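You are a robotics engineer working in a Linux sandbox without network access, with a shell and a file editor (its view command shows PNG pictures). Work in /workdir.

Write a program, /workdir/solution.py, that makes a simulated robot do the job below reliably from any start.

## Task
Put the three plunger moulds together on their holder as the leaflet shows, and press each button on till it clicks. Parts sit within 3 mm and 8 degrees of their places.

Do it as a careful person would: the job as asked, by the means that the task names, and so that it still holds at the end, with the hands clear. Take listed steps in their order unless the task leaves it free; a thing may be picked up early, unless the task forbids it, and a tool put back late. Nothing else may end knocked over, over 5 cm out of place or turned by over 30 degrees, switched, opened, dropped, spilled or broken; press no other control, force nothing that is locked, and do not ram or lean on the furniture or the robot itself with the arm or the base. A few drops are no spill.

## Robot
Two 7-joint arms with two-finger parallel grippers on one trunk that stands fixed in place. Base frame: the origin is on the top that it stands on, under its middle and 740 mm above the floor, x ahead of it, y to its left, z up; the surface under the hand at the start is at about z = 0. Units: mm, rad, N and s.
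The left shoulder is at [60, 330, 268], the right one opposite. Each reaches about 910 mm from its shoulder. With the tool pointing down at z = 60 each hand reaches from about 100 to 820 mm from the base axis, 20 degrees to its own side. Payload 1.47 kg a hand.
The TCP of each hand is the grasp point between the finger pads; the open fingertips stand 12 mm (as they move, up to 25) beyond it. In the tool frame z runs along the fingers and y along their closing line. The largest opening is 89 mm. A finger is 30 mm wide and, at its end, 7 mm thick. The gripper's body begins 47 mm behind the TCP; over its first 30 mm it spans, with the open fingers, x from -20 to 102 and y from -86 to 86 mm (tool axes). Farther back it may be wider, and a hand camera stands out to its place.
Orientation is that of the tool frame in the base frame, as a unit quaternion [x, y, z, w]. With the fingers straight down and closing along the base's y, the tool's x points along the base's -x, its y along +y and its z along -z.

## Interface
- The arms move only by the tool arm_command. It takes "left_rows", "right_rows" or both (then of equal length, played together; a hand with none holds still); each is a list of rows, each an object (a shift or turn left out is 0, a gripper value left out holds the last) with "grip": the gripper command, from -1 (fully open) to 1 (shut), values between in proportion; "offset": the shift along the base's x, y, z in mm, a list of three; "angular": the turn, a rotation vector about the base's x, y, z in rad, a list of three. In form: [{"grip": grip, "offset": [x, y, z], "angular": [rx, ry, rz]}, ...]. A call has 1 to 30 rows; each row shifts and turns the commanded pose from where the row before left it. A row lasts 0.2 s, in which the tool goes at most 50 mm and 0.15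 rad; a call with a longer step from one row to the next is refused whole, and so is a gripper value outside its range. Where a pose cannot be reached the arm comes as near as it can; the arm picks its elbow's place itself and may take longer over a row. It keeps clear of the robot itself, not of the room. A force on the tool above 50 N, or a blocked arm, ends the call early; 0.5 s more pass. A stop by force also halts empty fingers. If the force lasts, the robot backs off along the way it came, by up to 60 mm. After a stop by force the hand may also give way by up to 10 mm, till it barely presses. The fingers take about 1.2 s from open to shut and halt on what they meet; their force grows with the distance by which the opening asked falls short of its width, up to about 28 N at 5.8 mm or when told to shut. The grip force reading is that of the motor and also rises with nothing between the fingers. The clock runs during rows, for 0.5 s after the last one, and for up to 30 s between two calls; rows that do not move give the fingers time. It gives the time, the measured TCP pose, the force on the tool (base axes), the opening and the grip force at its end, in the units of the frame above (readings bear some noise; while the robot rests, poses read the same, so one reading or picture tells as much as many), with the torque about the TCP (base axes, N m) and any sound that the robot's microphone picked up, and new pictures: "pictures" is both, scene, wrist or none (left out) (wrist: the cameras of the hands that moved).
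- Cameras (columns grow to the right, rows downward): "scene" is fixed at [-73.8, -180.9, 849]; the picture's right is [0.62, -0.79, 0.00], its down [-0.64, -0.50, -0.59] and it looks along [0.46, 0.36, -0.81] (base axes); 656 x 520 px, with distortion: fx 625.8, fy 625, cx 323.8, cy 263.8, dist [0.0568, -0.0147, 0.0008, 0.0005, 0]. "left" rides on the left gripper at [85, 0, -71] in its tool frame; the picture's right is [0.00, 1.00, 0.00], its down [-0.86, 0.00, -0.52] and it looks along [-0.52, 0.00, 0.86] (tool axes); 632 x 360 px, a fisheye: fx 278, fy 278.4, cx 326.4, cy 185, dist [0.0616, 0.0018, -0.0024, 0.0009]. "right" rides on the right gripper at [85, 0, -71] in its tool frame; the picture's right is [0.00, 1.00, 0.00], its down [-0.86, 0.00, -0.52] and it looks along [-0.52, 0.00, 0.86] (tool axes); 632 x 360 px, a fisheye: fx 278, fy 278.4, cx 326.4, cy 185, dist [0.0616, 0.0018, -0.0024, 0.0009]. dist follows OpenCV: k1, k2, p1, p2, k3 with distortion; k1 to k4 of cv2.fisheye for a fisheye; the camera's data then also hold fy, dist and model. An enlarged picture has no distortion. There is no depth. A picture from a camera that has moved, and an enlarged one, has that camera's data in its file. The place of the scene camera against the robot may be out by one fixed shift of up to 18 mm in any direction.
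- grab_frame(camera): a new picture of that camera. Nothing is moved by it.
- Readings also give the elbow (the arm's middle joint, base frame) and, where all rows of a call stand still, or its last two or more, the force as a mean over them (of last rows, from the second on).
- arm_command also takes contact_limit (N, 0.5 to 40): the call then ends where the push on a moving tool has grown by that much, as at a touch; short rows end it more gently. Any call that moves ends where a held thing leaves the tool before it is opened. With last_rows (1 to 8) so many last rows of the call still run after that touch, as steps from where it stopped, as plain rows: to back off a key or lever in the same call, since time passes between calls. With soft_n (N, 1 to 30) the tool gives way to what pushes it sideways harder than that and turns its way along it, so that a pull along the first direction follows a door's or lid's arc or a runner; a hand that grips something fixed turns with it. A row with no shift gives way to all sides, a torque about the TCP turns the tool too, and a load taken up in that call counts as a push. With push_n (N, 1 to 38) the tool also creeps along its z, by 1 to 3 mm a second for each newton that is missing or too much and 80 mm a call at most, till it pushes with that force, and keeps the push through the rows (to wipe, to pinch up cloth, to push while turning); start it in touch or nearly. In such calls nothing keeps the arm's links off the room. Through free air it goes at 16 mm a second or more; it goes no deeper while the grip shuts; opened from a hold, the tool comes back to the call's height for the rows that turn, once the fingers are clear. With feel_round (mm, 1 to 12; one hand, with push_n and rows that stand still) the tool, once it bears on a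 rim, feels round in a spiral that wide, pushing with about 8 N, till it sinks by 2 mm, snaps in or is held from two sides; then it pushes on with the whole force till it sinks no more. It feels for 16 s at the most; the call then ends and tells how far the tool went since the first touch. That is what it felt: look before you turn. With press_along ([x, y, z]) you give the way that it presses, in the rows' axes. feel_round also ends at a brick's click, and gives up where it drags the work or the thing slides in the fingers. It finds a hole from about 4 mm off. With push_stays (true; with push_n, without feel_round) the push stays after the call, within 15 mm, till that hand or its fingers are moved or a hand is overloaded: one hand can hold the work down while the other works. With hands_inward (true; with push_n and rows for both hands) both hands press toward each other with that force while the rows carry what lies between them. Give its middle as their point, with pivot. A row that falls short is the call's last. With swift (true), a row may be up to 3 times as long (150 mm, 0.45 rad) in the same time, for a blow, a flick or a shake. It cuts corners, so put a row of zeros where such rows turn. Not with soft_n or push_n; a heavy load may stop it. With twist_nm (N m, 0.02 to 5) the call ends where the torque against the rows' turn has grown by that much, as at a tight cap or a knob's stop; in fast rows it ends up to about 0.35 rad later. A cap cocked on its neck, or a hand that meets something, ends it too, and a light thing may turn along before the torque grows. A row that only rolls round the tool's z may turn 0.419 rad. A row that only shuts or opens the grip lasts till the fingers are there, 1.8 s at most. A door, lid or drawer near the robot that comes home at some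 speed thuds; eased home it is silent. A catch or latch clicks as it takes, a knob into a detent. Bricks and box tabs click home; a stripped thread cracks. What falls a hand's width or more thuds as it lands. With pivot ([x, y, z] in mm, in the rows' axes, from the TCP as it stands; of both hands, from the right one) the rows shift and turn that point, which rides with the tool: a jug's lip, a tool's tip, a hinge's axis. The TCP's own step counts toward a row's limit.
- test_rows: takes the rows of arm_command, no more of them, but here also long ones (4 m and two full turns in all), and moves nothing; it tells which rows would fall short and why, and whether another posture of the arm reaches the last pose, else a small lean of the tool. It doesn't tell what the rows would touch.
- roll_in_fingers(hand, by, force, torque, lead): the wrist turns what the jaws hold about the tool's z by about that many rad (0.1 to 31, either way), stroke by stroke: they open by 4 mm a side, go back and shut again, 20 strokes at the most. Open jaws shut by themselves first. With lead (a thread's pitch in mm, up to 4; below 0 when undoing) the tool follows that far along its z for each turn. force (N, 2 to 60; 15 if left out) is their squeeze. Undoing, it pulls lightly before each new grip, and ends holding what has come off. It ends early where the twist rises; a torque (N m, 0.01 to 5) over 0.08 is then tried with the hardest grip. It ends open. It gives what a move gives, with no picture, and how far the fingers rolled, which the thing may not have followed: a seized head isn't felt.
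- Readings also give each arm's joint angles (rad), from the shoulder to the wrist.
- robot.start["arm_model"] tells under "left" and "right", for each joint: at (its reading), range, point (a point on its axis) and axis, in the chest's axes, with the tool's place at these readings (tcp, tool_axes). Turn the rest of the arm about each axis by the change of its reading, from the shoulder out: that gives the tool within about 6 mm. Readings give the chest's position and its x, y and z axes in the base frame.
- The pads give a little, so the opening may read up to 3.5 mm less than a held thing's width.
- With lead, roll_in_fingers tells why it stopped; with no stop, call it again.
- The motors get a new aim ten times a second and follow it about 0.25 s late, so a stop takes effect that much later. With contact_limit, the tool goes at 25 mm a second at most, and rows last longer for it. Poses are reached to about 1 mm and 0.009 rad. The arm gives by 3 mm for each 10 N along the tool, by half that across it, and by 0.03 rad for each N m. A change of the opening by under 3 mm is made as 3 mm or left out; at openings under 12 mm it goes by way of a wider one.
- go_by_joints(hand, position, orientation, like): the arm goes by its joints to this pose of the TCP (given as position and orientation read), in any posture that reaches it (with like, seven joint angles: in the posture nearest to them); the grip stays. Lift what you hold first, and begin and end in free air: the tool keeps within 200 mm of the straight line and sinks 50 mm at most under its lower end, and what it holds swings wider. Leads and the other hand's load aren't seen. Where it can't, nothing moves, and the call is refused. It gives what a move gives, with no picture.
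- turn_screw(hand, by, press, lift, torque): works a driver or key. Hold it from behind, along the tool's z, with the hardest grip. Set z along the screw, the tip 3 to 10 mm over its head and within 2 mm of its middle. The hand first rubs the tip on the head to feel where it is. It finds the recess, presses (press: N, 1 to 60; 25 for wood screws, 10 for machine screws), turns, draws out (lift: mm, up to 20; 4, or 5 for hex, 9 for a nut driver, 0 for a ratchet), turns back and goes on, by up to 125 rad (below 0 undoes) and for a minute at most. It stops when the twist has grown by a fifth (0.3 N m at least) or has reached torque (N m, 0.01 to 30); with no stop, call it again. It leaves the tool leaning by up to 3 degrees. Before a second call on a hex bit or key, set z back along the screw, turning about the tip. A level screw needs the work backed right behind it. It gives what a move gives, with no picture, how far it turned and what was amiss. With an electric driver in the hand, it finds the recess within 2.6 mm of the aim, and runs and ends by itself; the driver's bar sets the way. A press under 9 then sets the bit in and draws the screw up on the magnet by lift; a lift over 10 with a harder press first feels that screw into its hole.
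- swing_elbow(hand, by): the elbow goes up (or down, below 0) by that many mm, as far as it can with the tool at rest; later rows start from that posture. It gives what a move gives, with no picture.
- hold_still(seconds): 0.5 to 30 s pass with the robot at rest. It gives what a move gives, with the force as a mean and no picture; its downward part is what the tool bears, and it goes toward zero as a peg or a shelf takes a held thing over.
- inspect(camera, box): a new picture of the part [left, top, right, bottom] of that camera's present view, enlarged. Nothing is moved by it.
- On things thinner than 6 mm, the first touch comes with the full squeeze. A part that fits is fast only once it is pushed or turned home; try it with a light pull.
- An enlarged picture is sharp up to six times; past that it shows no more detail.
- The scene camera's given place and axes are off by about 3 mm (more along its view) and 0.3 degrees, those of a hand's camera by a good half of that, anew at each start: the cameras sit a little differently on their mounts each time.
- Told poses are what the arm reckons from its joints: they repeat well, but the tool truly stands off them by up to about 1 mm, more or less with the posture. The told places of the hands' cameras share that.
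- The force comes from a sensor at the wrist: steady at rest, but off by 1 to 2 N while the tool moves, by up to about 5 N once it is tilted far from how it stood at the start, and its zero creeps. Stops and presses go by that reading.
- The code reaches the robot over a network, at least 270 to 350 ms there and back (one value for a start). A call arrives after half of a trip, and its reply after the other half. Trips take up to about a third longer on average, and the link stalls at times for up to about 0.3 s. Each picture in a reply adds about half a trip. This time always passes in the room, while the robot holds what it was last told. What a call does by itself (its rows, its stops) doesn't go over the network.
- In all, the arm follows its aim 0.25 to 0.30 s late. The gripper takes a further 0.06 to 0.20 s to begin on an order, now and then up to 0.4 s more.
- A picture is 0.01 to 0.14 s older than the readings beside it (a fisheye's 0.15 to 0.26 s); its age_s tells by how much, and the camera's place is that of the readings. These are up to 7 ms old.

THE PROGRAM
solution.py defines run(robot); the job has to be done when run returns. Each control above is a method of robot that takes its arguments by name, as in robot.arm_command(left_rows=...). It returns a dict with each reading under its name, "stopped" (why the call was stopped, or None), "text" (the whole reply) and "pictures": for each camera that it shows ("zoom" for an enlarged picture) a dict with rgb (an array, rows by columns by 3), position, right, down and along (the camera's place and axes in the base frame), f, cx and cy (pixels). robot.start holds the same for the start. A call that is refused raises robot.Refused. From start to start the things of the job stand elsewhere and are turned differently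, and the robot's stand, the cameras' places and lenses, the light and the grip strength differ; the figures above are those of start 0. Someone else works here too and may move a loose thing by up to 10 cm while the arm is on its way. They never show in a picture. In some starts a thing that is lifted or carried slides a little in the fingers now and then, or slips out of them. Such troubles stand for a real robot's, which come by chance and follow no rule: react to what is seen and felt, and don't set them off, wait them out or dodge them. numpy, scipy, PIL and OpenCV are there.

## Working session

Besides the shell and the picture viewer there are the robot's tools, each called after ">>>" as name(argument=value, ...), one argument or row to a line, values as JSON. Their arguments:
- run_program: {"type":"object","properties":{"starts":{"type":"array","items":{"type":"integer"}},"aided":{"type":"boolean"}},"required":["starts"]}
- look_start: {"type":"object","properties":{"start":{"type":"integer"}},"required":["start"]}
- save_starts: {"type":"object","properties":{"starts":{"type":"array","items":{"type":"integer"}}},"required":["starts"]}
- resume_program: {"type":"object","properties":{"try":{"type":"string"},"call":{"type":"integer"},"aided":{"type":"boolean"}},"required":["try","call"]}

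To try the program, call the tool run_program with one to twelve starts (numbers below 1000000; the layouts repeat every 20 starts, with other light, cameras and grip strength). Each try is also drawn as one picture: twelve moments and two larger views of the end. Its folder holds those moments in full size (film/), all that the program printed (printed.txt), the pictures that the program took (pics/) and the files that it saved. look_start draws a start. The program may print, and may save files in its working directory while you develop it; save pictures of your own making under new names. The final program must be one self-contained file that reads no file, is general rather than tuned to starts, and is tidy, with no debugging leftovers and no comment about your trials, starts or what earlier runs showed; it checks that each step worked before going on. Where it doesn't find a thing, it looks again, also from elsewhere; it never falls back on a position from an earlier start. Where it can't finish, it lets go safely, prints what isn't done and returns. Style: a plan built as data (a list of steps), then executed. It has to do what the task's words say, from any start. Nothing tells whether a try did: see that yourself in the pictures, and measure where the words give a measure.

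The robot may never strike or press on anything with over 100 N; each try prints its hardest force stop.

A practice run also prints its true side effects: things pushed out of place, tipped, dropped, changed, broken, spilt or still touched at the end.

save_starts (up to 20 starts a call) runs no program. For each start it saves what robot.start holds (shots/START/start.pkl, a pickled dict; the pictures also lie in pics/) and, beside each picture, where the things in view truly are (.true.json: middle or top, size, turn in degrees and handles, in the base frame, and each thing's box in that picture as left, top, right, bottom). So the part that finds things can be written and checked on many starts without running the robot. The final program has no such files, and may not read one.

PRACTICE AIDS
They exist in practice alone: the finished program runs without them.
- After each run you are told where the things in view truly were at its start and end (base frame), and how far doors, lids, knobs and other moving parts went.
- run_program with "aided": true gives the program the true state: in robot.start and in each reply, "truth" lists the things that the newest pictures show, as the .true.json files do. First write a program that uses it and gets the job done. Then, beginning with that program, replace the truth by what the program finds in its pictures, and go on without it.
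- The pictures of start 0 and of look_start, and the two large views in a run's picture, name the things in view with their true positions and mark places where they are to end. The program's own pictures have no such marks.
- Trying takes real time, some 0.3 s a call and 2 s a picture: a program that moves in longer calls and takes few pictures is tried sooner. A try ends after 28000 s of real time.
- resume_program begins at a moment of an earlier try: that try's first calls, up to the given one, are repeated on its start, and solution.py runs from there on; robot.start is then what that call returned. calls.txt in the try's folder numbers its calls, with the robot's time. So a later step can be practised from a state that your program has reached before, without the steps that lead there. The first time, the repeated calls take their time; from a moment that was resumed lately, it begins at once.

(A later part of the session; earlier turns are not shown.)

>>> run_program(
  starts=[20,21,22,23,24,25,26,27,28,29],
  aided=true,
)

```text
start 20: the program ran to its end; ended at 44 s after 19 calls; force stops 0; side effects: none; picture: runs/007_start20/film.png
truly, at the start (base frame, mm): round stamp middle [340.0, 365.0, 32.0], turned -35.0 degrees; round mould cup middle [431.0, 3.0, 15.0], turned 162.0 degrees; mould spring middle [69.0, 226.0, 10.0], turned -170.0 degrees; square stamp middle [459.0, 303.0, 32.0], turned -176.0 degrees; square mould cup middle [234.0, 36.0, 15.0], turned -37.0 degrees; mould spring middle [287.0, 143.0, 10.0], turned -127.0 degrees; hexagon stamp middle [159.0, 63.0, 32.0], turned 14.0 degrees; hexagon mould cup middle [413.0, 204.0, 15.0], turned 88.0 degrees; mould spring middle [69.0, 86.0, 10.0], turned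 9.0 degrees; mould button middle [435.0, 103.0, 8.0], turned -148.0 degrees; mould button middle [263.0, 193.0, 8.0], turned -81.0 degrees; mould button middle [316.0, -27.0, 8.0], turned -133.0 degrees; leaflet middle [622.0, 140.0, 133.0], turned -90.0 degrees; press barrel middle [433.0, -240.0, 44.0], turned -90.0 degrees; press die middle [343.0, -190.0, 4.0], turned -90.0 degrees; press die middle [258.0, -190.0, 4.0], turned -90.0 degrees
truly, at the end (base frame, mm): round stamp middle [340.0, 365.0, 32.0], turned -35.0 degrees; round mould cup middle [431.0, 3.0, 15.0], turned 162.0 degrees; mould spring middle [69.0, 226.0, 10.0], turned -170.0 degrees; square stamp middle [459.0, 303.0, 32.0], turned -176.0 degrees; square mould cup middle [234.0, 36.0, 15.0], turned -37.0 degrees; mould spring middle [287.0, 143.0, 10.0], turned -127.0 degrees; hexagon stamp middle [159.0, 63.0, 32.0], turned 14.0 degrees; hexagon mould cup middle [413.0, 204.0, 15.0], turned 88.0 degrees; mould spring middle [69.0, 86.0, 10.0], turned 9.0 degrees; mould button middle [435.0, 103.0, 8.0], turned -148.0 degrees; mould button middle [263.0, 193.0, 8.0], turned -81.0 degrees; mould button middle [316.0, -27.0, 8.0], turned -133.0 degrees; press die middle [343.0, -190.0, 4.0], turned -90.0 degrees; press barrel middle [433.0, -240.0, 44.0], turned -90.0 degrees; press die middle [258.0, -190.0, 4.0], turned -90.0 degrees; press die middle [343.0, -265.0, 4.0], turned -90.0 degrees
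{'left': (np.float64(-4.277211010821759), np.float64(0.11459152082898072), [-0.805, -0.391, 0.204, 2.119, 0.079, 1.407, 2.515]), 'right': (np.float64(-0.8753021445875504), np.float64(0.11459152082900914), [0.637, 0.218, 0.11, 1.625, -0.024, 1.3, -2.391])}
right 400 -380 320 -180 True [399.1, -382.0, 320.9] [-0.   -0.46 -0.12  2.21 -0.05  1.39 -0.1 ] 5.4
left 330 480 230 -270 True [330.6, 480.9, 229.9] [ 0.11 -0.65 -0.52  2.53 -0.33  1.21 -1.77] 13.9
left 330 260 230 -270 True [330.3, 260.6, 229.5] [ 0.34 -0.68 -0.08  2.62 -0.05  1.2  -1.27] 16.5
left 330 260 230 -90 True [330.6, 260.9, 230.3] [-0.4  -0.8   0.53  2.6   0.39  1.29  1.44] 22.6
left 330 480 230 -90 True [331.1, 479.8, 230.1] [-0.68 -0.56  0.15  2.54  0.09  1.16  0.98] 25.9
left 330 570 300 -140 True [331.0, 570.0, 300.1] [-0.58 -0.4  -0.13  2.22 -0.05  1.32  0.02] 28.8
right 330 -130 230 -270 True [329.3, -130.3, 229.8] [-0.1  -0.58  0.63  2.46  0.36  1.19  1.89] 32.0
right 330 50 230 -270 True [329.1, 50.0, 230.2] [-0.23 -0.03  1.17  2.05  0.03  1.11  2.5 ] 34.6
right 330 50 230 -90 True [329.5, 49.9, 229.9] [-0.06 -0.02  1.01  2.05  0.02  1.1  -0.64] 40.6
right 330 -130 230 -90 True [329.2, -130.7, 230.4] [-0.06 -0.57  0.61  2.46  0.34  1.18 -1.24] 43.0

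start 21: the program ran to its end; ended at 44 s after 19 calls; force stops 0; side effects: none; picture: runs/007_start21/film.png
truly, at the start (base frame, mm): round stamp middle [411.0, 297.0, 32.0], turned 0.0 degrees; round mould cup middle [75.0, 56.0, 15.0], turned 10.0 degrees; mould spring middle [436.0, 16.0, 10.0], turned -1.0 degrees; square stamp middle [96.0, 228.0, 32.0], turned 161.0 degrees; square mould cup middle [158.0, 133.0, 15.0], turned -52.0 degrees; mould spring middle [446.0, -122.0, 10.0], turned -154.0 degrees; hexagon stamp middle [435.0, 226.0, 32.0], turned -96.0 degrees; hexagon mould cup middle [496.0, -55.0, 15.0], turned -25.0 degrees; mould spring middle [205.0, 74.0, 10.0], turned -149.0 degrees; mould button middle [419.0, 393.0, 8.0], turned -31.0 degrees; mould button middle [404.0, 112.0, 8.0], turned -91.0 degrees; mould button middle [241.0, 124.0, 8.0], turned 70.0 degrees; leaflet middle [603.0, 211.0, 133.0], turned -91.0 degrees; press die middle [343.0, -190.0, 4.0], turned -90.0 degrees; press barrel middle [433.0, -240.0, 44.0], turned -90.0 degrees; press die middle [258.0, -190.0, 4.0], turned -90.0 degrees
truly, at the end (base frame, mm): round stamp middle [411.0, 297.0, 32.0], turned 0.0 degrees; round mould cup middle [75.0, 56.0, 15.0], turned 10.0 degrees; mould spring middle [436.0, 16.0, 10.0], turned -1.0 degrees; square stamp middle [96.0, 228.0, 32.0], turned 161.0 degrees; square mould cup middle [158.0, 133.0, 15.0], turned -52.0 degrees; mould spring middle [446.0, -122.0, 10.0], turned -154.0 degrees; hexagon stamp middle [435.0, 226.0, 32.0], turned -96.0 degrees; hexagon mould cup middle [496.0, -55.0, 15.0], turned -25.0 degrees; mould spring middle [205.0, 74.0, 10.0], turned -149.0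 degrees; mould button middle [419.0, 393.0, 8.0], turned -31.0 degrees; mould button middle [404.0, 112.0, 8.0], turned -91.0 degrees; mould button middle [241.0, 124.0, 8.0], turned 70.0 degrees; press die middle [343.0, -190.0, 4.0], turned -90.0 degrees; press barrel middle [433.0, -240.0, 44.0], turned -90.0 degrees; press die middle [258.0, -190.0, 4.0], turned -90.0 degrees; press die middle [343.0, -265.0, 4.0], turned -90.0 degrees
{'left': (np.float64(-4.638201081072509), np.float64(0.11459152082898072), [-0.848, -0.403, 0.211, 2.084, 0.084, 1.454, 2.48]), 'right': (np.float64(-0.10647737486692677), np.float64(0.22929740265860232), [0.771, 0.073, 0.086, 1.639, -0.007, 1.428, -2.286])}
right 400 -380 320 -180 True [400.2, -381.6, 320.5] [ 0.02 -0.46 -0.14  2.21 -0.06  1.39 -0.08] 5.3
left 330 480 230 -270 True [328.5, 480.4, 230.5] [ 0.1  -0.66 -0.52  2.54 -0.33  1.22 -1.77] 14.1
left 330 260 230 -270 True [328.4, 260.0, 230.5] [ 0.33 -0.69 -0.06  2.62 -0.05  1.21 -1.26] 16.5
left 330 260 230 -90 True [329.0, 260.2, 230.7] [-0.43 -0.82  0.55  2.6   0.41  1.3   1.42] 22.5
left 330 480 230 -90 True [329.7, 479.7, 230.7] [-0.7  -0.57  0.16  2.54  0.1   1.17  0.97] 25.9
left 330 570 300 -140 True [330.0, 570.0, 300.2] [-0.59 -0.4  -0.12  2.22 -0.04  1.32  0.01] 28.7
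right 330 -130 230 -270 True [330.1, -129.7, 230.5] [-0.09 -0.58  0.63  2.46  0.35  1.19  1.9 ] 31.9
right 330 50 230 -270 True [330.9, 50.4, 230.6] [-0.2  -0.01  1.15  2.04  0.01  1.11  2.52] 34.4
right 330 50 230 -90 True [330.7, 50.0, 230.4] [-0.09 -0.02  1.03  2.04  0.01  1.11 -0.63] 40.6
right 330 -130 230 -90 True [330.1, -130.3, 230.3] [-0.04 -0.56  0.59  2.46  0.33  1.18 -1.23] 43.1

start 22: the program ran to its end; ended at 38 s after 18 calls; force stops 0; side effects: none; picture: runs/007_start22/film.png
truly, at the start (base frame, mm): round stamp middle [410.0, 32.0, 32.0], turned 78.0 degrees; round mould cup middle [261.0, -102.0, 15.0], turned 163.0 degrees; mould spring middle [182.0, 116.0, 10.0], turned 5.0 degrees; square stamp middle [439.0, 98.0, 32.0], turned 84.0 degrees; square mould cup middle [234.0, 87.0, 15.0], turned 110.0 degrees; mould spring middle [334.0, 223.0, 10.0], turned -122.0 degrees; hexagon stamp middle [281.0, 240.0, 32.0], turned -158.0 degrees; hexagon mould cup middle [220.0, -40.0, 15.0], turned -83.0 degrees; mould spring middle [340.0, 262.0, 10.0], turned -71.0 degrees; mould button middle [393.0, 181.0, 8.0], turned 59.0 degrees; mould button middle [470.0, -47.0, 8.0], turned 70.0 degrees; mould button middle [484.0, -242.0, 8.0], turned 124.0 degrees; leaflet middle [624.0, 31.0, 133.0], turned -90.0 degrees; press barrel middle [433.0, -340.0, 44.0], turned -90.0 degrees; press die middle [343.0, -290.0, 4.0], turned -90.0 degrees; press die middle [258.0, -290.0, 4.0], turned -90.0 degrees
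truly, at the end (base frame, mm): round stamp middle [410.0, 32.0, 32.0], turned 78.0 degrees; round mould cup middle [261.0, -102.0, 15.0], turned 163.0 degrees; mould spring middle [182.0, 116.0, 10.0], turned 5.0 degrees; square stamp middle [439.0, 98.0, 32.0], turned 84.0 degrees; square mould cup middle [234.0, 87.0, 15.0], turned 110.0 degrees; mould spring middle [334.0, 223.0, 10.0], turned -122.0 degrees; hexagon stamp middle [281.0, 240.0, 32.0], turned -158.0 degrees; hexagon mould cup middle [220.0, -40.0, 15.0], turned -83.0 degrees; mould spring middle [340.0, 262.0, 10.0], turned -71.0 degrees; mould button middle [393.0, 181.0, 8.0], turned 59.0 degrees; mould button middle [470.0, -47.0, 8.0], turned 70.0 degrees; mould button middle [484.0, -242.0, 8.0], turned 124.0 degrees; press die middle [343.0, -290.0, 4.0], turned -90.0 degrees; press die middle [258.0, -290.0, 4.0], turned -90.0 degrees; press barrel middle [433.0, -340.0, 44.0], turned -90.0 degrees; press die middle [343.0, -365.0, 4.0], turned -90.0 degrees
{'left': (np.float64(-332.4318180074741), np.float64(-360.00000000000006), [1.143, -0.784, -0.663, 2.262, -0.449, 1.548, -2.492]), 'right': (np.float64(-1.4030845621348078), np.float64(0.0), [0.431, 0.127, 0.251, 1.794, -0.033, 1.223, -2.449])}
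right 400 -380 320 -180 True [400.5, -379.9, 318.9] [-0.18 -0.46  0.03  2.22  0.01  1.38 -0.15] 5.3
left 330 480 230 -270 True [329.5, 480.1, 230.0] [ 0.46 -0.83 -0.78  2.51 -0.56  1.34 -1.55] 8.6
left 330 260 230 -270 True [329.5, 259.9, 229.5] [ 0.68 -0.73 -0.35  2.62 -0.25  1.24 -1.07] 11.1
left 330 260 230 -90 True [329.7, 259.7, 230.0] [-0.05 -0.71  0.26  2.62  0.18  1.22  1.66] 17.1
left 330 480 230 -90 True [330.2, 479.2, 229.4] [-0.31 -0.57 -0.17  2.55 -0.1   1.16  1.16] 20.3
left 330 570 300 -140 True [330.6, 570.1, 300.3] [-0.15 -0.46 -0.48  2.22 -0.21  1.34  0.16] 23.1
right 330 -130 230 -270 True [331.0, -131.0, 229.2] [-0.3  -0.67  0.78  2.44  0.48  1.25  1.77] 26.5
right 330 50 230 -270 True [330.7, 49.8, 229.9] [-0.67 -0.37  1.48  2.03  0.4   1.18  2.22] 29.1
right 330 50 230 -90 True [330.6, 50.1, 229.1] [-0.29 -0.02  1.23  2.05  0.02  1.1  -0.64] 35.2
right 330 -130 230 -90 True [330.7, -130.9, 228.7] [-0.15 -0.6   0.67  2.46  0.39  1.2  -1.29] 37.6

start 23: the program ran to its end; ended at 36 s after 18 calls; force stops 0; side effects: none; picture: runs/007_start23/film.png
truly, at the start (base frame, mm): round stamp middle [443.0, -54.0, 32.0], turned -28.0 degrees; round mould cup middle [225.0, -18.0, 15.0], turned 93.0 degrees; mould spring middle [343.0, -123.0, 10.0], turned -143.0 degrees; square stamp middle [469.0, 125.0, 32.0], turned 81.0 degrees; square mould cup middle [133.0, 21.0, 15.0], turned -133.0 degrees; mould spring middle [280.0, -11.0, 10.0], turned -126.0 degrees; hexagon stamp middle [271.0, 169.0, 32.0], turned 99.0 degrees; hexagon mould cup middle [442.0, -204.0, 15.0], turned -171.0 degrees; mould spring middle [205.0, 97.0, 10.0], turned -178.0 degrees; mould button middle [238.0, -136.0, 8.0], turned 152.0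 degrees; mould button middle [352.0, -181.0, 8.0], turned -121.0 degrees; mould button middle [410.0, 215.0, 8.0], turned -89.0 degrees; leaflet middle [621.0, 18.0, 133.0], turned -91.0 degrees; press barrel middle [433.0, -340.0, 44.0], turned -90.0 degrees; press die middle [343.0, -290.0, 4.0], turned -90.0 degrees; press die middle [258.0, -290.0, 4.0], turned -90.0 degrees
truly, at the end (base frame, mm): round stamp middle [443.0, -54.0, 32.0], turned -28.0 degrees; round mould cup middle [225.0, -18.0, 15.0], turned 93.0 degrees; mould spring middle [343.0, -123.0, 10.0], turned -143.0 degrees; square stamp middle [469.0, 125.0, 32.0], turned 81.0 degrees; square mould cup middle [133.0, 21.0, 15.0], turned -133.0 degrees; mould spring middle [280.0, -11.0, 10.0], turned -126.0 degrees; hexagon stamp middle [271.0, 169.0, 32.0], turned 99.0 degrees; hexagon mould cup middle [442.0, -204.0, 15.0], turned -171.0 degrees; mould spring middle [205.0, 97.0, 10.0], turned -178.0 degrees; mould button middle [238.0, -136.0, 8.0], turned 152.0 degrees; mould button middle [352.0, -181.0, 8.0], turned -121.0 degrees; mould button middle [410.0, 215.0, 8.0], turned -89.0 degrees; press die middle [343.0, -290.0, 4.0], turned -90.0 degrees; press die middle [258.0, -290.0, 4.0], turned -90.0 degrees; press barrel middle [433.0, -340.0, 44.0], turned -90.0 degrees; press die middle [343.0, -365.0, 4.0], turned -90.0 degrees
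{'left': (np.float64(-353.9278266727737), np.float64(-360.0), [0.648, -0.407, -0.276, 2.152, -0.11, 1.384, -2.728]), 'right': (np.float64(-3.520255621339828), np.float64(0.0), [0.834, -0.337, -0.195, 2.112, -0.066, 1.36, -2.478])}
right 400 -380 320 -180 True [400.4, -380.3, 321.3] [ 0.01 -0.46 -0.12  2.21 -0.05  1.39 -0.09] 5.3
left 330 480 230 -270 True [329.3, 479.7, 229.8] [ 0.02 -0.64 -0.45  2.54 -0.28  1.2  -1.82] 8.6
left 330 260 230 -270 True [329.4, 259.3, 230.3] [ 0.26 -0.68  0.    2.62 -0.01  1.2  -1.31] 10.8
left 330 260 230 -90 True [329.3, 260.4, 230.5] [-0.51 -0.86  0.61  2.6   0.46  1.33  1.37] 16.7
left 330 480 230 -90 True [329.3, 480.1, 229.8] [-0.78 -0.58  0.23  2.55  0.14  1.17  0.93] 19.2
left 330 570 300 -140 True [329.6, 571.0, 299.4] [-0.7  -0.4  -0.02  2.23 -0.01  1.31 -0.02] 21.8
right 330 -130 230 -270 True [330.6, -130.7, 230.5] [-0.11 -0.58  0.64  2.45  0.36  1.2   1.88] 25.1
right 330 50 230 -270 True [330.2, 50.0, 231.4] [-0.24 -0.02  1.18  2.04  0.02  1.11  2.5 ] 27.5
right 330 50 230 -90 True [330.6, 49.7, 231.4] [-0.08 -0.02  1.02  2.05  0.02  1.11 -0.64] 33.4
right 330 -130 230 -90 True [330.0, -130.3, 230.5] [-0.07 -0.57  0.61  2.46  0.34  1.18 -1.24] 35.5

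start 24: the program ran to its end; ended at 44 s after 19 calls; force stops 0; side effects: none; picture: runs/007_start24/film.png
truly, at the start (base frame, mm): round stamp middle [172.0, 42.0, 32.0], turned -52.0 degrees; round mould cup middle [356.0, -129.0, 15.0], turned 115.0 degrees; mould spring middle [424.0, 74.0, 10.0], turned 176.0 degrees; square stamp middle [295.0, 259.0, 32.0], turned -96.0 degrees; square mould cup middle [153.0, -200.0, 15.0], turned 72.0 degrees; mould spring middle [146.0, 104.0, 10.0], turned -9.0 degrees; hexagon stamp middle [109.0, 46.0, 32.0], turned 117.0 degrees; hexagon mould cup middle [215.0, 158.0, 15.0], turned -153.0 degrees; mould spring middle [144.0, -25.0, 10.0], turned 44.0 degrees; mould button middle [434.0, 116.0, 8.0], turned 128.0 degrees; mould button middle [374.0, 22.0, 8.0], turned -141.0 degrees; mould button middle [155.0, -123.0, 8.0], turned -157.0 degrees; leaflet middle [572.0, 40.0, 133.0], turned -90.0 degrees; press barrel middle [383.0, -340.0, 44.0], turned -90.0 degrees
truly, at the end (base frame, mm): round stamp middle [172.0, 42.0, 32.0], turned -52.0 degrees; round mould cup middle [356.0, -129.0, 15.0], turned 115.0 degrees; mould spring middle [424.0, 74.0, 10.0], turned 176.0 degrees; square stamp middle [295.0, 259.0, 32.0], turned -96.0 degrees; square mould cup middle [153.0, -200.0, 15.0], turned 72.0 degrees; mould spring middle [146.0, 104.0, 10.0], turned -9.0 degrees; hexagon stamp middle [109.0, 46.0, 32.0], turned 117.0 degrees; hexagon mould cup middle [215.0, 158.0, 15.0], turned -153.0 degrees; mould spring middle [144.0, -25.0, 10.0], turned 44.0 degrees; mould button middle [434.0, 116.0, 8.0], turned 128.0 degrees; mould button middle [374.0, 22.0, 8.0], turned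 -141.0 degrees; mould button middle [155.0, -123.0, 8.0], turned -157.0 degrees; press die middle [293.0, -290.0, 4.0], turned -90.0 degrees; press barrel middle [383.0, -340.0, 44.0], turned -90.0 degrees; press die middle [208.0, -290.0, 4.0], turned -90.0 degrees; leaflet middle [572.0, 40.0, 133.0], turned -90.0 degrees
{'left': (np.float64(-16.41105816326271), np.float64(-0.0002291838056009965), [-1.196, -0.41, 0.888, 2.005, 0.323, 1.412, 2.738]), 'right': (np.float64(-1.4058776854471091), np.float64(-0.3441201640628435), [0.585, 0.206, 0.157, 1.62, -0.028, 1.318, -2.391])}
right 400 -380 320 -180 True [400.0, -380.5, 319.1] [-0.05 -0.47 -0.08  2.22 -0.03  1.38 -0.11] 5.3
left 330 480 230 -270 True [328.5, 479.9, 230.0] [-0.29 -0.58 -0.19  2.55 -0.11  1.16 -1.98] 13.8
left 330 260 230 -270 True [328.5, 259.8, 229.3] [-0.06 -0.72  0.26  2.62  0.18  1.22 -1.49] 16.1
left 330 260 230 -90 True [328.6, 259.8, 229.2] [-0.81 -1.06  0.78  2.58  0.67  1.49  1.16] 22.0
left 330 480 230 -90 True [330.3, 479.3, 230.1] [-1.17 -0.68  0.56  2.53  0.36  1.23  0.73] 25.1
left 330 570 300 -140 True [329.3, 569.7, 299.7] [-1.11 -0.42  0.31  2.22  0.14  1.33 -0.16] 27.8
right 330 -130 230 -270 True [330.5, -130.1, 229.2] [-0.16 -0.61  0.68  2.46  0.39  1.2   1.85] 31.2
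right 330 50 230 -270 True [329.8, 49.3, 228.0] [-0.39 -0.04  1.32  2.05  0.04  1.1   2.49] 34.3
right 330 50 230 -90 True [330.6, 48.9, 228.7] [-0.15 -0.02  1.09  2.05  0.03  1.1  -0.64] 41.0
right 330 -130 230 -90 True [329.9, -130.5, 230.3] [-0.09 -0.58  0.63  2.46  0.36  1.19 -1.25] 43.3

start 25: the program ran to its end; ended at 44 s after 19 calls; force stops 0; side effects: none; picture: runs/007_start25/film.png
truly, at the start (base frame, mm): round stamp middle [421.0, 129.0, 32.0], turned -99.0 degrees; round mould cup middle [250.0, 107.0, 15.0], turned 65.0 degrees; mould spring middle [425.0, -63.0, 10.0], turned -88.0 degrees; square stamp middle [400.0, 233.0, 32.0], turned -65.0 degrees; square mould cup middle [147.0, 79.0, 15.0], turned 58.0 degrees; mould spring middle [473.0, 147.0, 10.0], turned -103.0 degrees; hexagon stamp middle [180.0, 266.0, 32.0], turned 146.0 degrees; hexagon mould cup middle [218.0, -95.0, 15.0], turned -56.0 degrees; mould spring middle [320.0, 296.0, 10.0], turned 120.0 degrees; mould button middle [394.0, -142.0, 8.0], turned -94.0 degrees; mould button middle [407.0, -17.0, 8.0], turned -30.0 degrees; mould button middle [271.0, -9.0, 8.0], turned -108.0 degrees; leaflet middle [615.0, 36.0, 133.0], turned -90.0 degrees; press barrel middle [433.0, -340.0, 44.0], turned -90.0 degrees; press die middle [343.0, -290.0, 4.0], turned -90.0 degrees
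truly, at the end (base frame, mm): round stamp middle [421.0, 129.0, 32.0], turned -99.0 degrees; round mould cup middle [250.0, 107.0, 15.0], turned 65.0 degrees; mould spring middle [425.0, -63.0, 10.0], turned -88.0 degrees; square stamp middle [400.0, 233.0, 32.0], turned -65.0 degrees; square mould cup middle [147.0, 79.0, 15.0], turned 58.0 degrees; mould spring middle [473.0, 147.0, 10.0], turned -103.0 degrees; hexagon stamp middle [180.0, 266.0, 32.0], turned 146.0 degrees; hexagon mould cup middle [218.0, -95.0, 15.0], turned -56.0 degrees; mould spring middle [320.0, 296.0, 10.0], turned 120.0 degrees; mould button middle [394.0, -142.0, 8.0], turned -94.0 degrees; mould button middle [407.0, -17.0, 8.0], turned -30.0 degrees; mould button middle [271.0, -9.0, 8.0], turned -108.0 degrees; press die middle [343.0, -290.0, 4.0], turned -90.0 degrees; press die middle [258.0, -290.0, 4.0], turned -90.0 degrees; press barrel middle [433.0, -340.0, 44.0], turned -90.0 degrees; press die middle [343.0, -365.0, 4.0], turned -90.0 degrees
{'left': (np.float64(-24.568527860751516), np.float64(-0.11459163542045303), [-1.021, -0.632, 0.838, 2.332, 0.471, 1.297, 2.71]), 'right': (np.float64(-0.7955423657262202), np.float64(0.0), [0.424, 0.077, 0.227, 1.66, -0.017, 1.407, -2.487])}
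right 400 -380 320 -180 True [399.3, -380.4, 320.2] [-0.19 -0.46  0.03  2.22  0.02  1.39 -0.16] 5.4
left 330 480 230 -270 True [329.8, 480.5, 229.5] [-0.14 -0.59 -0.32  2.54 -0.19  1.17 -1.91] 13.9
left 330 260 230 -270 True [329.9, 259.7, 229.3] [ 0.1  -0.69  0.13  2.62  0.09  1.2  -1.4 ] 16.5
left 330 260 230 -90 True [330.2, 260.2, 230.0] [-0.67 -0.94  0.71  2.58  0.56  1.4   1.26] 22.4
left 330 480 230 -90 True [329.6, 480.4, 229.4] [-0.97 -0.61  0.4   2.54  0.24  1.19  0.83] 25.0
left 330 570 300 -140 True [330.2, 570.7, 299.4] [-0.87 -0.4   0.12  2.23  0.05  1.31 -0.08] 27.8
right 330 -130 230 -270 True [329.6, -130.2, 229.8] [-0.31 -0.69  0.79  2.45  0.49  1.26  1.76] 31.1
right 330 50 230 -270 True [330.1, 49.2, 230.0] [-0.67 -0.39  1.48  2.03  0.42  1.18  2.2 ] 34.3
right 330 50 230 -90 True [329.5, 49.3, 231.0] [-0.26 -0.04  1.2   2.05  0.04  1.11 -0.65] 41.1
right 330 -130 230 -90 True [329.7, -131.1, 230.4] [-0.14 -0.6   0.66  2.46  0.39  1.2  -1.28] 43.4

start 26: the program ran to its end; ended at 44 s after 19 calls; force stops 0; side effects: none; picture: runs/007_start26/film.png
truly, at the start (base frame, mm): round stamp middle [423.0, 135.0, 32.0], turned -39.0 degrees; round mould cup middle [180.0, 25.0, 15.0], turned -74.0 degrees; mould spring middle [422.0, 59.0, 10.0], turned 109.0 degrees; square stamp middle [378.0, 308.0, 32.0], turned -101.0 degrees; square mould cup middle [446.0, -214.0, 15.0], turned 136.0 degrees; mould spring middle [366.0, -71.0, 10.0], turned 122.0 degrees; hexagon stamp middle [242.0, 16.0, 32.0], turned -164.0 degrees; hexagon mould cup middle [138.0, -96.0, 15.0], turned -111.0 degrees; mould spring middle [239.0, -56.0, 10.0], turned -142.0 degrees; mould button middle [292.0, 357.0, 8.0], turned 80.0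 degrees; mould button middle [340.0, 248.0, 8.0], turned -115.0 degrees; mould button middle [415.0, 199.0, 8.0], turned 59.0 degrees; leaflet middle [621.0, 76.0, 133.0], turned -90.0 degrees; press die middle [343.0, -240.0, 4.0], turned -90.0 degrees; press barrel middle [433.0, -290.0, 44.0], turned -90.0 degrees; press die middle [258.0, -240.0, 4.0], turned -90.0 degrees
truly, at the end (base frame, mm): round stamp middle [423.0, 135.0, 32.0], turned -39.0 degrees; round mould cup middle [180.0, 25.0, 15.0], turned -74.0 degrees; mould spring middle [422.0, 59.0, 10.0], turned 109.0 degrees; square stamp middle [378.0, 308.0, 32.0], turned -101.0 degrees; square mould cup middle [446.0, -214.0, 15.0], turned 136.0 degrees; mould spring middle [366.0, -71.0, 10.0], turned 122.0 degrees; hexagon stamp middle [242.0, 16.0, 32.0], turned -164.0 degrees; hexagon mould cup middle [138.0, -96.0, 15.0], turned -111.0 degrees; mould spring middle [239.0, -56.0, 10.0], turned -142.0 degrees; mould button middle [292.0, 357.0, 8.0], turned 80.0 degrees; mould button middle [340.0, 248.0, 8.0], turned -115.0 degrees; mould button middle [415.0, 199.0, 8.0], turned 59.0 degrees; press die middle [343.0, -240.0, 4.0], turned -90.0 degrees; press die middle [258.0, -240.0, 4.0], turned -90.0 degrees; press barrel middle [433.0, -290.0, 44.0], turned -90.0 degrees; press die middle [343.0, -315.0, 4.0], turned -90.0 degrees
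{'left': (np.float64(-10.417496043792681), np.float64(0.3434326277723301), [-0.756, -0.819, 0.23, 2.637, 0.178, 1.316, 2.503]), 'right': (np.float64(-0.2768447382568411), np.float64(0.0), [0.75, 0.061, 0.101, 1.733, -0.007, 1.349, -2.29])}
right 400 -380 320 -180 True [400.1, -380.9, 319.8] [ 0.   -0.46 -0.12  2.22 -0.05  1.39 -0.1 ] 5.4
left 330 480 230 -270 True [328.9, 479.8, 231.4] [ 0.4  -0.79 -0.74  2.51 -0.52  1.31 -1.59] 14.1
left 330 260 230 -270 True [328.6, 259.4, 230.8] [ 0.62 -0.72 -0.3   2.62 -0.22  1.23 -1.1 ] 16.6
left 330 260 230 -90 True [329.8, 259.0, 230.8] [-0.12 -0.72  0.32  2.61  0.22  1.23  1.62] 22.7
left 330 480 230 -90 True [329.2, 480.2, 230.9] [-0.36 -0.57 -0.13  2.55 -0.07  1.16  1.13] 25.4
left 330 570 300 -140 True [329.4, 570.0, 301.0] [-0.23 -0.44 -0.41  2.22 -0.18  1.34  0.14] 28.3
right 330 -130 230 -270 True [331.1, -129.7, 229.6] [-0.11 -0.58  0.65  2.46  0.36  1.19  1.88] 31.7
right 330 50 230 -270 True [330.5, 50.2, 230.0] [-0.26 -0.03  1.2   2.05  0.03  1.11  2.5 ] 34.3
right 330 50 230 -90 True [331.2, 50.3, 229.5] [-0.1  -0.01  1.05  2.05  0.01  1.1  -0.63] 40.4
right 330 -130 230 -90 True [330.3, -130.1, 229.7] [-0.08 -0.57  0.62  2.46  0.35  1.18 -1.25] 43.0

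start 27: the program ran to its end; ended at 37 s after 18 calls; force stops 0; side effects: none; picture: runs/007_start27/film.png
truly, at the start (base frame, mm): round stamp middle [328.0, 253.0, 32.0], turned -12.0 degrees; round mould cup middle [262.0, 138.0, 15.0], turned -135.0 degrees; mould spring middle [270.0, 194.0, 10.0], turned 164.0 degrees; square stamp middle [417.0, 95.0, 32.0], turned -7.0 degrees; square mould cup middle [244.0, -141.0, 15.0], turned -76.0 degrees; mould spring middle [199.0, 245.0, 10.0], turned -49.0 degrees; hexagon stamp middle [246.0, 18.0, 32.0], turned -100.0 degrees; hexagon mould cup middle [435.0, -9.0, 15.0], turned -150.0 degrees; mould spring middle [430.0, 324.0, 10.0], turned 33.0 degrees; mould button middle [397.0, -276.0, 8.0], turned -42.0 degrees; mould button middle [177.0, 151.0, 8.0], turned 26.0 degrees; mould button middle [93.0, -149.0, 8.0], turned 12.0 degrees; leaflet middle [618.0, -44.0, 133.0], turned -90.0 degrees; press barrel middle [433.0, -340.0, 44.0], turned -90.0 degrees; press die middle [343.0, -290.0, 4.0], turned -90.0 degrees; press die middle [258.0, -290.0, 4.0], turned -90.0 degrees
truly, at the end (base frame, mm): round stamp middle [328.0, 253.0, 32.0], turned -12.0 degrees; round mould cup middle [262.0, 138.0, 15.0], turned -135.0 degrees; mould spring middle [270.0, 194.0, 10.0], turned 164.0 degrees; square stamp middle [417.0, 95.0, 32.0], turned -7.0 degrees; square mould cup middle [244.0, -141.0, 15.0], turned -76.0 degrees; mould spring middle [199.0, 245.0, 10.0], turned -49.0 degrees; hexagon stamp middle [246.0, 18.0, 32.0], turned -100.0 degrees; hexagon mould cup middle [435.0, -9.0, 15.0], turned -150.0 degrees; mould spring middle [430.0, 324.0, 10.0], turned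 33.0 degrees; mould button middle [397.0, -276.0, 8.0], turned -42.0 degrees; mould button middle [177.0, 151.0, 8.0], turned 26.0 degrees; mould button middle [93.0, -149.0, 8.0], turned 12.0 degrees; press die middle [343.0, -290.0, 4.0], turned -90.0 degrees; press die middle [258.0, -290.0, 4.0], turned -90.0 degrees; press barrel middle [433.0, -340.0, 44.0], turned -90.0 degrees; press die middle [343.0, -365.0, 4.0], turned -90.0 degrees
{'left': (np.float64(-352.45465813471685), np.float64(-359.885408479171), [0.614, -0.478, -0.279, 2.157, -0.127, 1.449, -2.759]), 'right': (np.float64(-0.0014846230313594333), np.float64(0.0), [0.4, -0.014, 0.072, 1.904, 0.002, 1.251, -2.67])}
right 400 -380 320 -180 True [399.5, -379.2, 319.9] [-0.17 -0.46  0.02  2.22  0.01  1.39 -0.16] 5.3
left 330 480 230 -270 True [328.9, 479.9, 229.3] [ 0.01 -0.62 -0.44  2.54 -0.27  1.2  -1.83] 8.6
left 330 260 230 -270 True [329.4, 260.1, 229.5] [ 0.25 -0.68  0.    2.62  0.    1.2  -1.32] 11.1
left 330 260 230 -90 True [329.9, 259.7, 229.8] [-0.52 -0.86  0.62  2.6   0.47  1.33  1.36] 17.1
left 330 480 230 -90 True [330.0, 480.1, 229.7] [-0.81 -0.58  0.26  2.54  0.16  1.17  0.91] 19.6
left 330 570 300 -140 True [329.9, 570.2, 299.4] [-0.71 -0.4  -0.01  2.23 -0.01  1.31 -0.02] 22.4
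right 330 -130 230 -270 True [329.7, -128.9, 229.9] [-0.29 -0.67  0.78  2.44  0.48  1.25  1.78] 25.7
right 330 50 230 -270 True [329.1, 50.1, 230.2] [-0.67 -0.35  1.48  2.03  0.39  1.18  2.23] 28.1
right 330 50 230 -90 True [330.6, 50.0, 229.7] [-0.28 -0.02  1.23  2.05  0.03  1.11 -0.65] 34.1
right 330 -130 230 -90 True [329.9, -130.7, 229.8] [-0.13 -0.59  0.66  2.46  0.38  1.2  -1.28] 36.7

start 28: the program ran to its end; ended at 45 s after 19 calls; force stops 0; side effects: none; picture: runs/007_start28/film.png
truly, at the start (base frame, mm): round stamp middle [456.0, 304.0, 32.0], turned -97.0 degrees; round mould cup middle [281.0, 165.0, 15.0], turned -76.0 degrees; mould spring middle [339.0, 540.0, 10.0], turned 147.0 degrees; square stamp middle [145.0, 573.0, 32.0], turned 66.0 degrees; square mould cup middle [118.0, 196.0, 15.0], turned 108.0 degrees; mould spring middle [293.0, 488.0, 10.0], turned 160.0 degrees; hexagon stamp middle [457.0, 416.0, 32.0], turned -149.0 degrees; hexagon mould cup middle [200.0, 469.0, 15.0], turned -66.0 degrees; mould spring middle [201.0, 384.0, 10.0], turned 24.0 degrees; mould button middle [472.0, 194.0, 8.0], turned -110.0 degrees; mould button middle [228.0, 227.0, 8.0], turned -10.0 degrees; mould button middle [156.0, 105.0, 8.0], turned -139.0 degrees; press barrel middle [433.0, -40.0, 44.0], turned -90.0 degrees; press die middle [343.0, 10.0, 4.0], turned -90.0 degrees; leaflet middle [622.0, -190.0, 133.0], turned -90.0 degrees; press die middle [343.0, -65.0, 4.0], turned -90.0 degrees
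truly, at the end (base frame, mm): round stamp middle [456.0, 304.0, 32.0], turned -97.0 degrees; round mould cup middle [281.0, 165.0, 15.0], turned -76.0 degrees; mould spring middle [339.0, 540.0, 10.0], turned 147.0 degrees; square stamp middle [145.0, 573.0, 32.0], turned 66.0 degrees; square mould cup middle [118.0, 196.0, 15.0], turned 108.0 degrees; mould spring middle [293.0, 488.0, 10.0], turned 160.0 degrees; hexagon stamp middle [457.0, 416.0, 32.0], turned -149.0 degrees; hexagon mould cup middle [200.0, 469.0, 15.0], turned -66.0 degrees; mould spring middle [201.0, 384.0, 10.0], turned 24.0 degrees; mould button middle [472.0, 194.0, 8.0], turned -110.0 degrees; mould button middle [228.0, 227.0, 8.0], turned -10.0 degrees; mould button middle [156.0, 105.0, 8.0], turned -139.0 degrees; press barrel middle [433.0, -40.0, 44.0], turned -90.0 degrees; press die middle [343.0, -65.0, 4.0], turned -90.0 degrees; press ring middle [253.0, -65.0, 11.0], turned -60.0 degrees; press die middle [343.0, 10.0, 4.0], turned -90.0 degrees
{'left': (np.float64(0.686597573025395), np.float64(1.4210854715202004e-14), [-1.491, -0.267, -0.052, 2.103, -0.014, 1.304, 1.604]), 'right': (np.float64(-1.0000481721055223), np.float64(0.0), [0.606, 0.202, 0.129, 1.459, -0.026, 1.484, -2.407])}
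right 400 -380 320 -180 True [400.0, -379.4, 319.1] [-0.03 -0.46 -0.09  2.22 -0.04  1.38 -0.1 ] 5.4
left 330 480 230 -270 True [330.8, 478.9, 230.6] [-0.2  -0.58 -0.26  2.54 -0.15  1.17 -1.93] 14.2
left 330 260 230 -270 True [329.8, 259.5, 230.1] [ 0.04 -0.7   0.19  2.62  0.12  1.21 -1.44] 16.9
left 330 260 230 -90 True [330.0, 259.7, 230.2] [-0.72 -0.99  0.74  2.58  0.61  1.43  1.22] 23.0
left 330 480 230 -90 True [331.0, 478.6, 230.6] [-1.06 -0.64  0.47  2.53  0.29  1.2   0.8 ] 26.5
left 330 570 300 -140 True [330.1, 569.5, 300.7] [-0.99 -0.41  0.22  2.22  0.09  1.32 -0.12] 29.5
right 330 -130 230 -270 True [330.6, -129.8, 229.5] [-0.14 -0.59  0.67  2.45  0.38  1.2   1.87] 32.9
right 330 50 230 -270 True [330.5, 51.0, 229.8] [-0.31 -0.02  1.26  2.04  0.02  1.11  2.51] 35.5
right 330 50 230 -90 True [330.6, 50.3, 229.2] [-0.15 -0.02  1.09  2.05  0.02  1.1  -0.63] 41.7
right 330 -130 230 -90 True [330.6, -129.6, 229.1] [-0.1  -0.58  0.64  2.46  0.36  1.18 -1.26] 44.3

start 29: the program ran to its end; ended at 39 s after 18 calls; force stops 0; side effects: none; picture: runs/007_start29/film.png
truly, at the start (base frame, mm): round stamp middle [249.0, 268.0, 32.0], turned -92.0 degrees; round mould cup middle [242.0, -81.0, 15.0], turned -141.0 degrees; mould spring middle [363.0, 110.0, 10.0], turned -14.0 degrees; square stamp middle [190.0, 36.0, 32.0], turned 141.0 degrees; square mould cup middle [324.0, -135.0, 15.0], turned 155.0 degrees; mould spring middle [159.0, 93.0, 10.0], turned 71.0 degrees; hexagon stamp middle [369.0, 208.0, 32.0], turned -49.0 degrees; hexagon mould cup middle [378.0, -67.0, 15.0], turned -90.0 degrees; mould spring middle [404.0, 150.0, 10.0], turned 90.0 degrees; mould button middle [385.0, -193.0, 8.0], turned 8.0 degrees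; mould button middle [237.0, -157.0, 8.0], turned 132.0 degrees; mould button middle [367.0, 61.0, 8.0], turned 44.0 degrees; leaflet middle [572.0, 90.0, 133.0], turned -90.0 degrees; press barrel middle [383.0, -290.0, 44.0], turned -90.0 degrees; press die middle [293.0, -240.0, 4.0], turned -90.0 degrees; press die middle [208.0, -240.0, 4.0], turned -90.0 degrees
truly, at the end (base frame, mm): round stamp middle [249.0, 268.0, 32.0], turned -92.0 degrees; round mould cup middle [242.0, -81.0, 15.0], turned -141.0 degrees; mould spring middle [363.0, 110.0, 10.0], turned -14.0 degrees; square stamp middle [190.0, 36.0, 32.0], turned 141.0 degrees; square mould cup middle [324.0, -135.0, 15.0], turned 155.0 degrees; mould spring middle [159.0, 93.0, 10.0], turned 71.0 degrees; hexagon stamp middle [369.0, 208.0, 32.0], turned -49.0 degrees; hexagon mould cup middle [378.0, -67.0, 15.0], turned -90.0 degrees; mould spring middle [404.0, 150.0, 10.0], turned 90.0 degrees; mould button middle [385.0, -193.0, 8.0], turned 8.0 degrees; mould button middle [237.0, -157.0, 8.0], turned 132.0 degrees; mould button middle [367.0, 61.0, 8.0], turned 44.0 degrees; press barrel middle [383.0, -290.0, 44.0], turned -90.0 degrees; press die middle [293.0, -240.0, 4.0], turned -90.0 degrees; press die middle [208.0, -240.0, 4.0], turned -90.0 degrees; press die middle [293.0, -315.0, 4.0], turned -90.0 degrees
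{'left': (np.float64(-326.27400769071033), np.float64(-359.8851796412028), [1.407, -0.853, -0.792, 2.229, -0.571, 1.587, -2.334]), 'right': (np.float64(0.5073415013075078), np.float64(0.0), [0.637, -0.131, 0.08, 2.028, 0.01, 1.243, -2.428])}
right 400 -380 320 -180 True [399.0, -380.1, 320.2] [-0.12 -0.47 -0.02  2.22 -0.01  1.38 -0.13] 5.3
left 330 480 230 -270 True [330.3, 480.0, 229.8] [ 0.64 -0.98 -0.88  2.49 -0.69  1.44 -1.42] 8.6
left 330 260 230 -270 True [331.1, 260.7, 229.7] [ 0.9  -0.8  -0.53  2.61 -0.39  1.28 -0.94] 11.8
left 330 260 230 -90 True [330.3, 259.8, 229.4] [ 0.16 -0.69  0.08  2.62  0.06  1.2   1.76] 18.6
left 330 480 230 -90 True [330.9, 479.7, 229.9] [-0.09 -0.6  -0.36  2.54 -0.22  1.18  1.26] 21.8
left 330 570 300 -140 True [331.0, 569.5, 300.1] [ 0.1  -0.53 -0.65  2.21 -0.32  1.37  0.27] 24.6
right 330 -130 230 -270 True [329.0, -130.4, 230.3] [-0.22 -0.64  0.73  2.45  0.44  1.23  1.82] 27.9
right 330 50 230 -270 True [329.2, 49.6, 231.0] [-0.63 -0.25  1.49  2.04  0.27  1.14  2.32] 30.2
right 330 50 230 -90 True [329.7, 49.4, 230.2] [-0.23 -0.03  1.18  2.05  0.03  1.11 -0.64] 36.2
right 330 -130 230 -90 True [329.4, -130.8, 230.5] [-0.13 -0.6   0.66  2.46  0.38  1.2  -1.28] 38.4
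```

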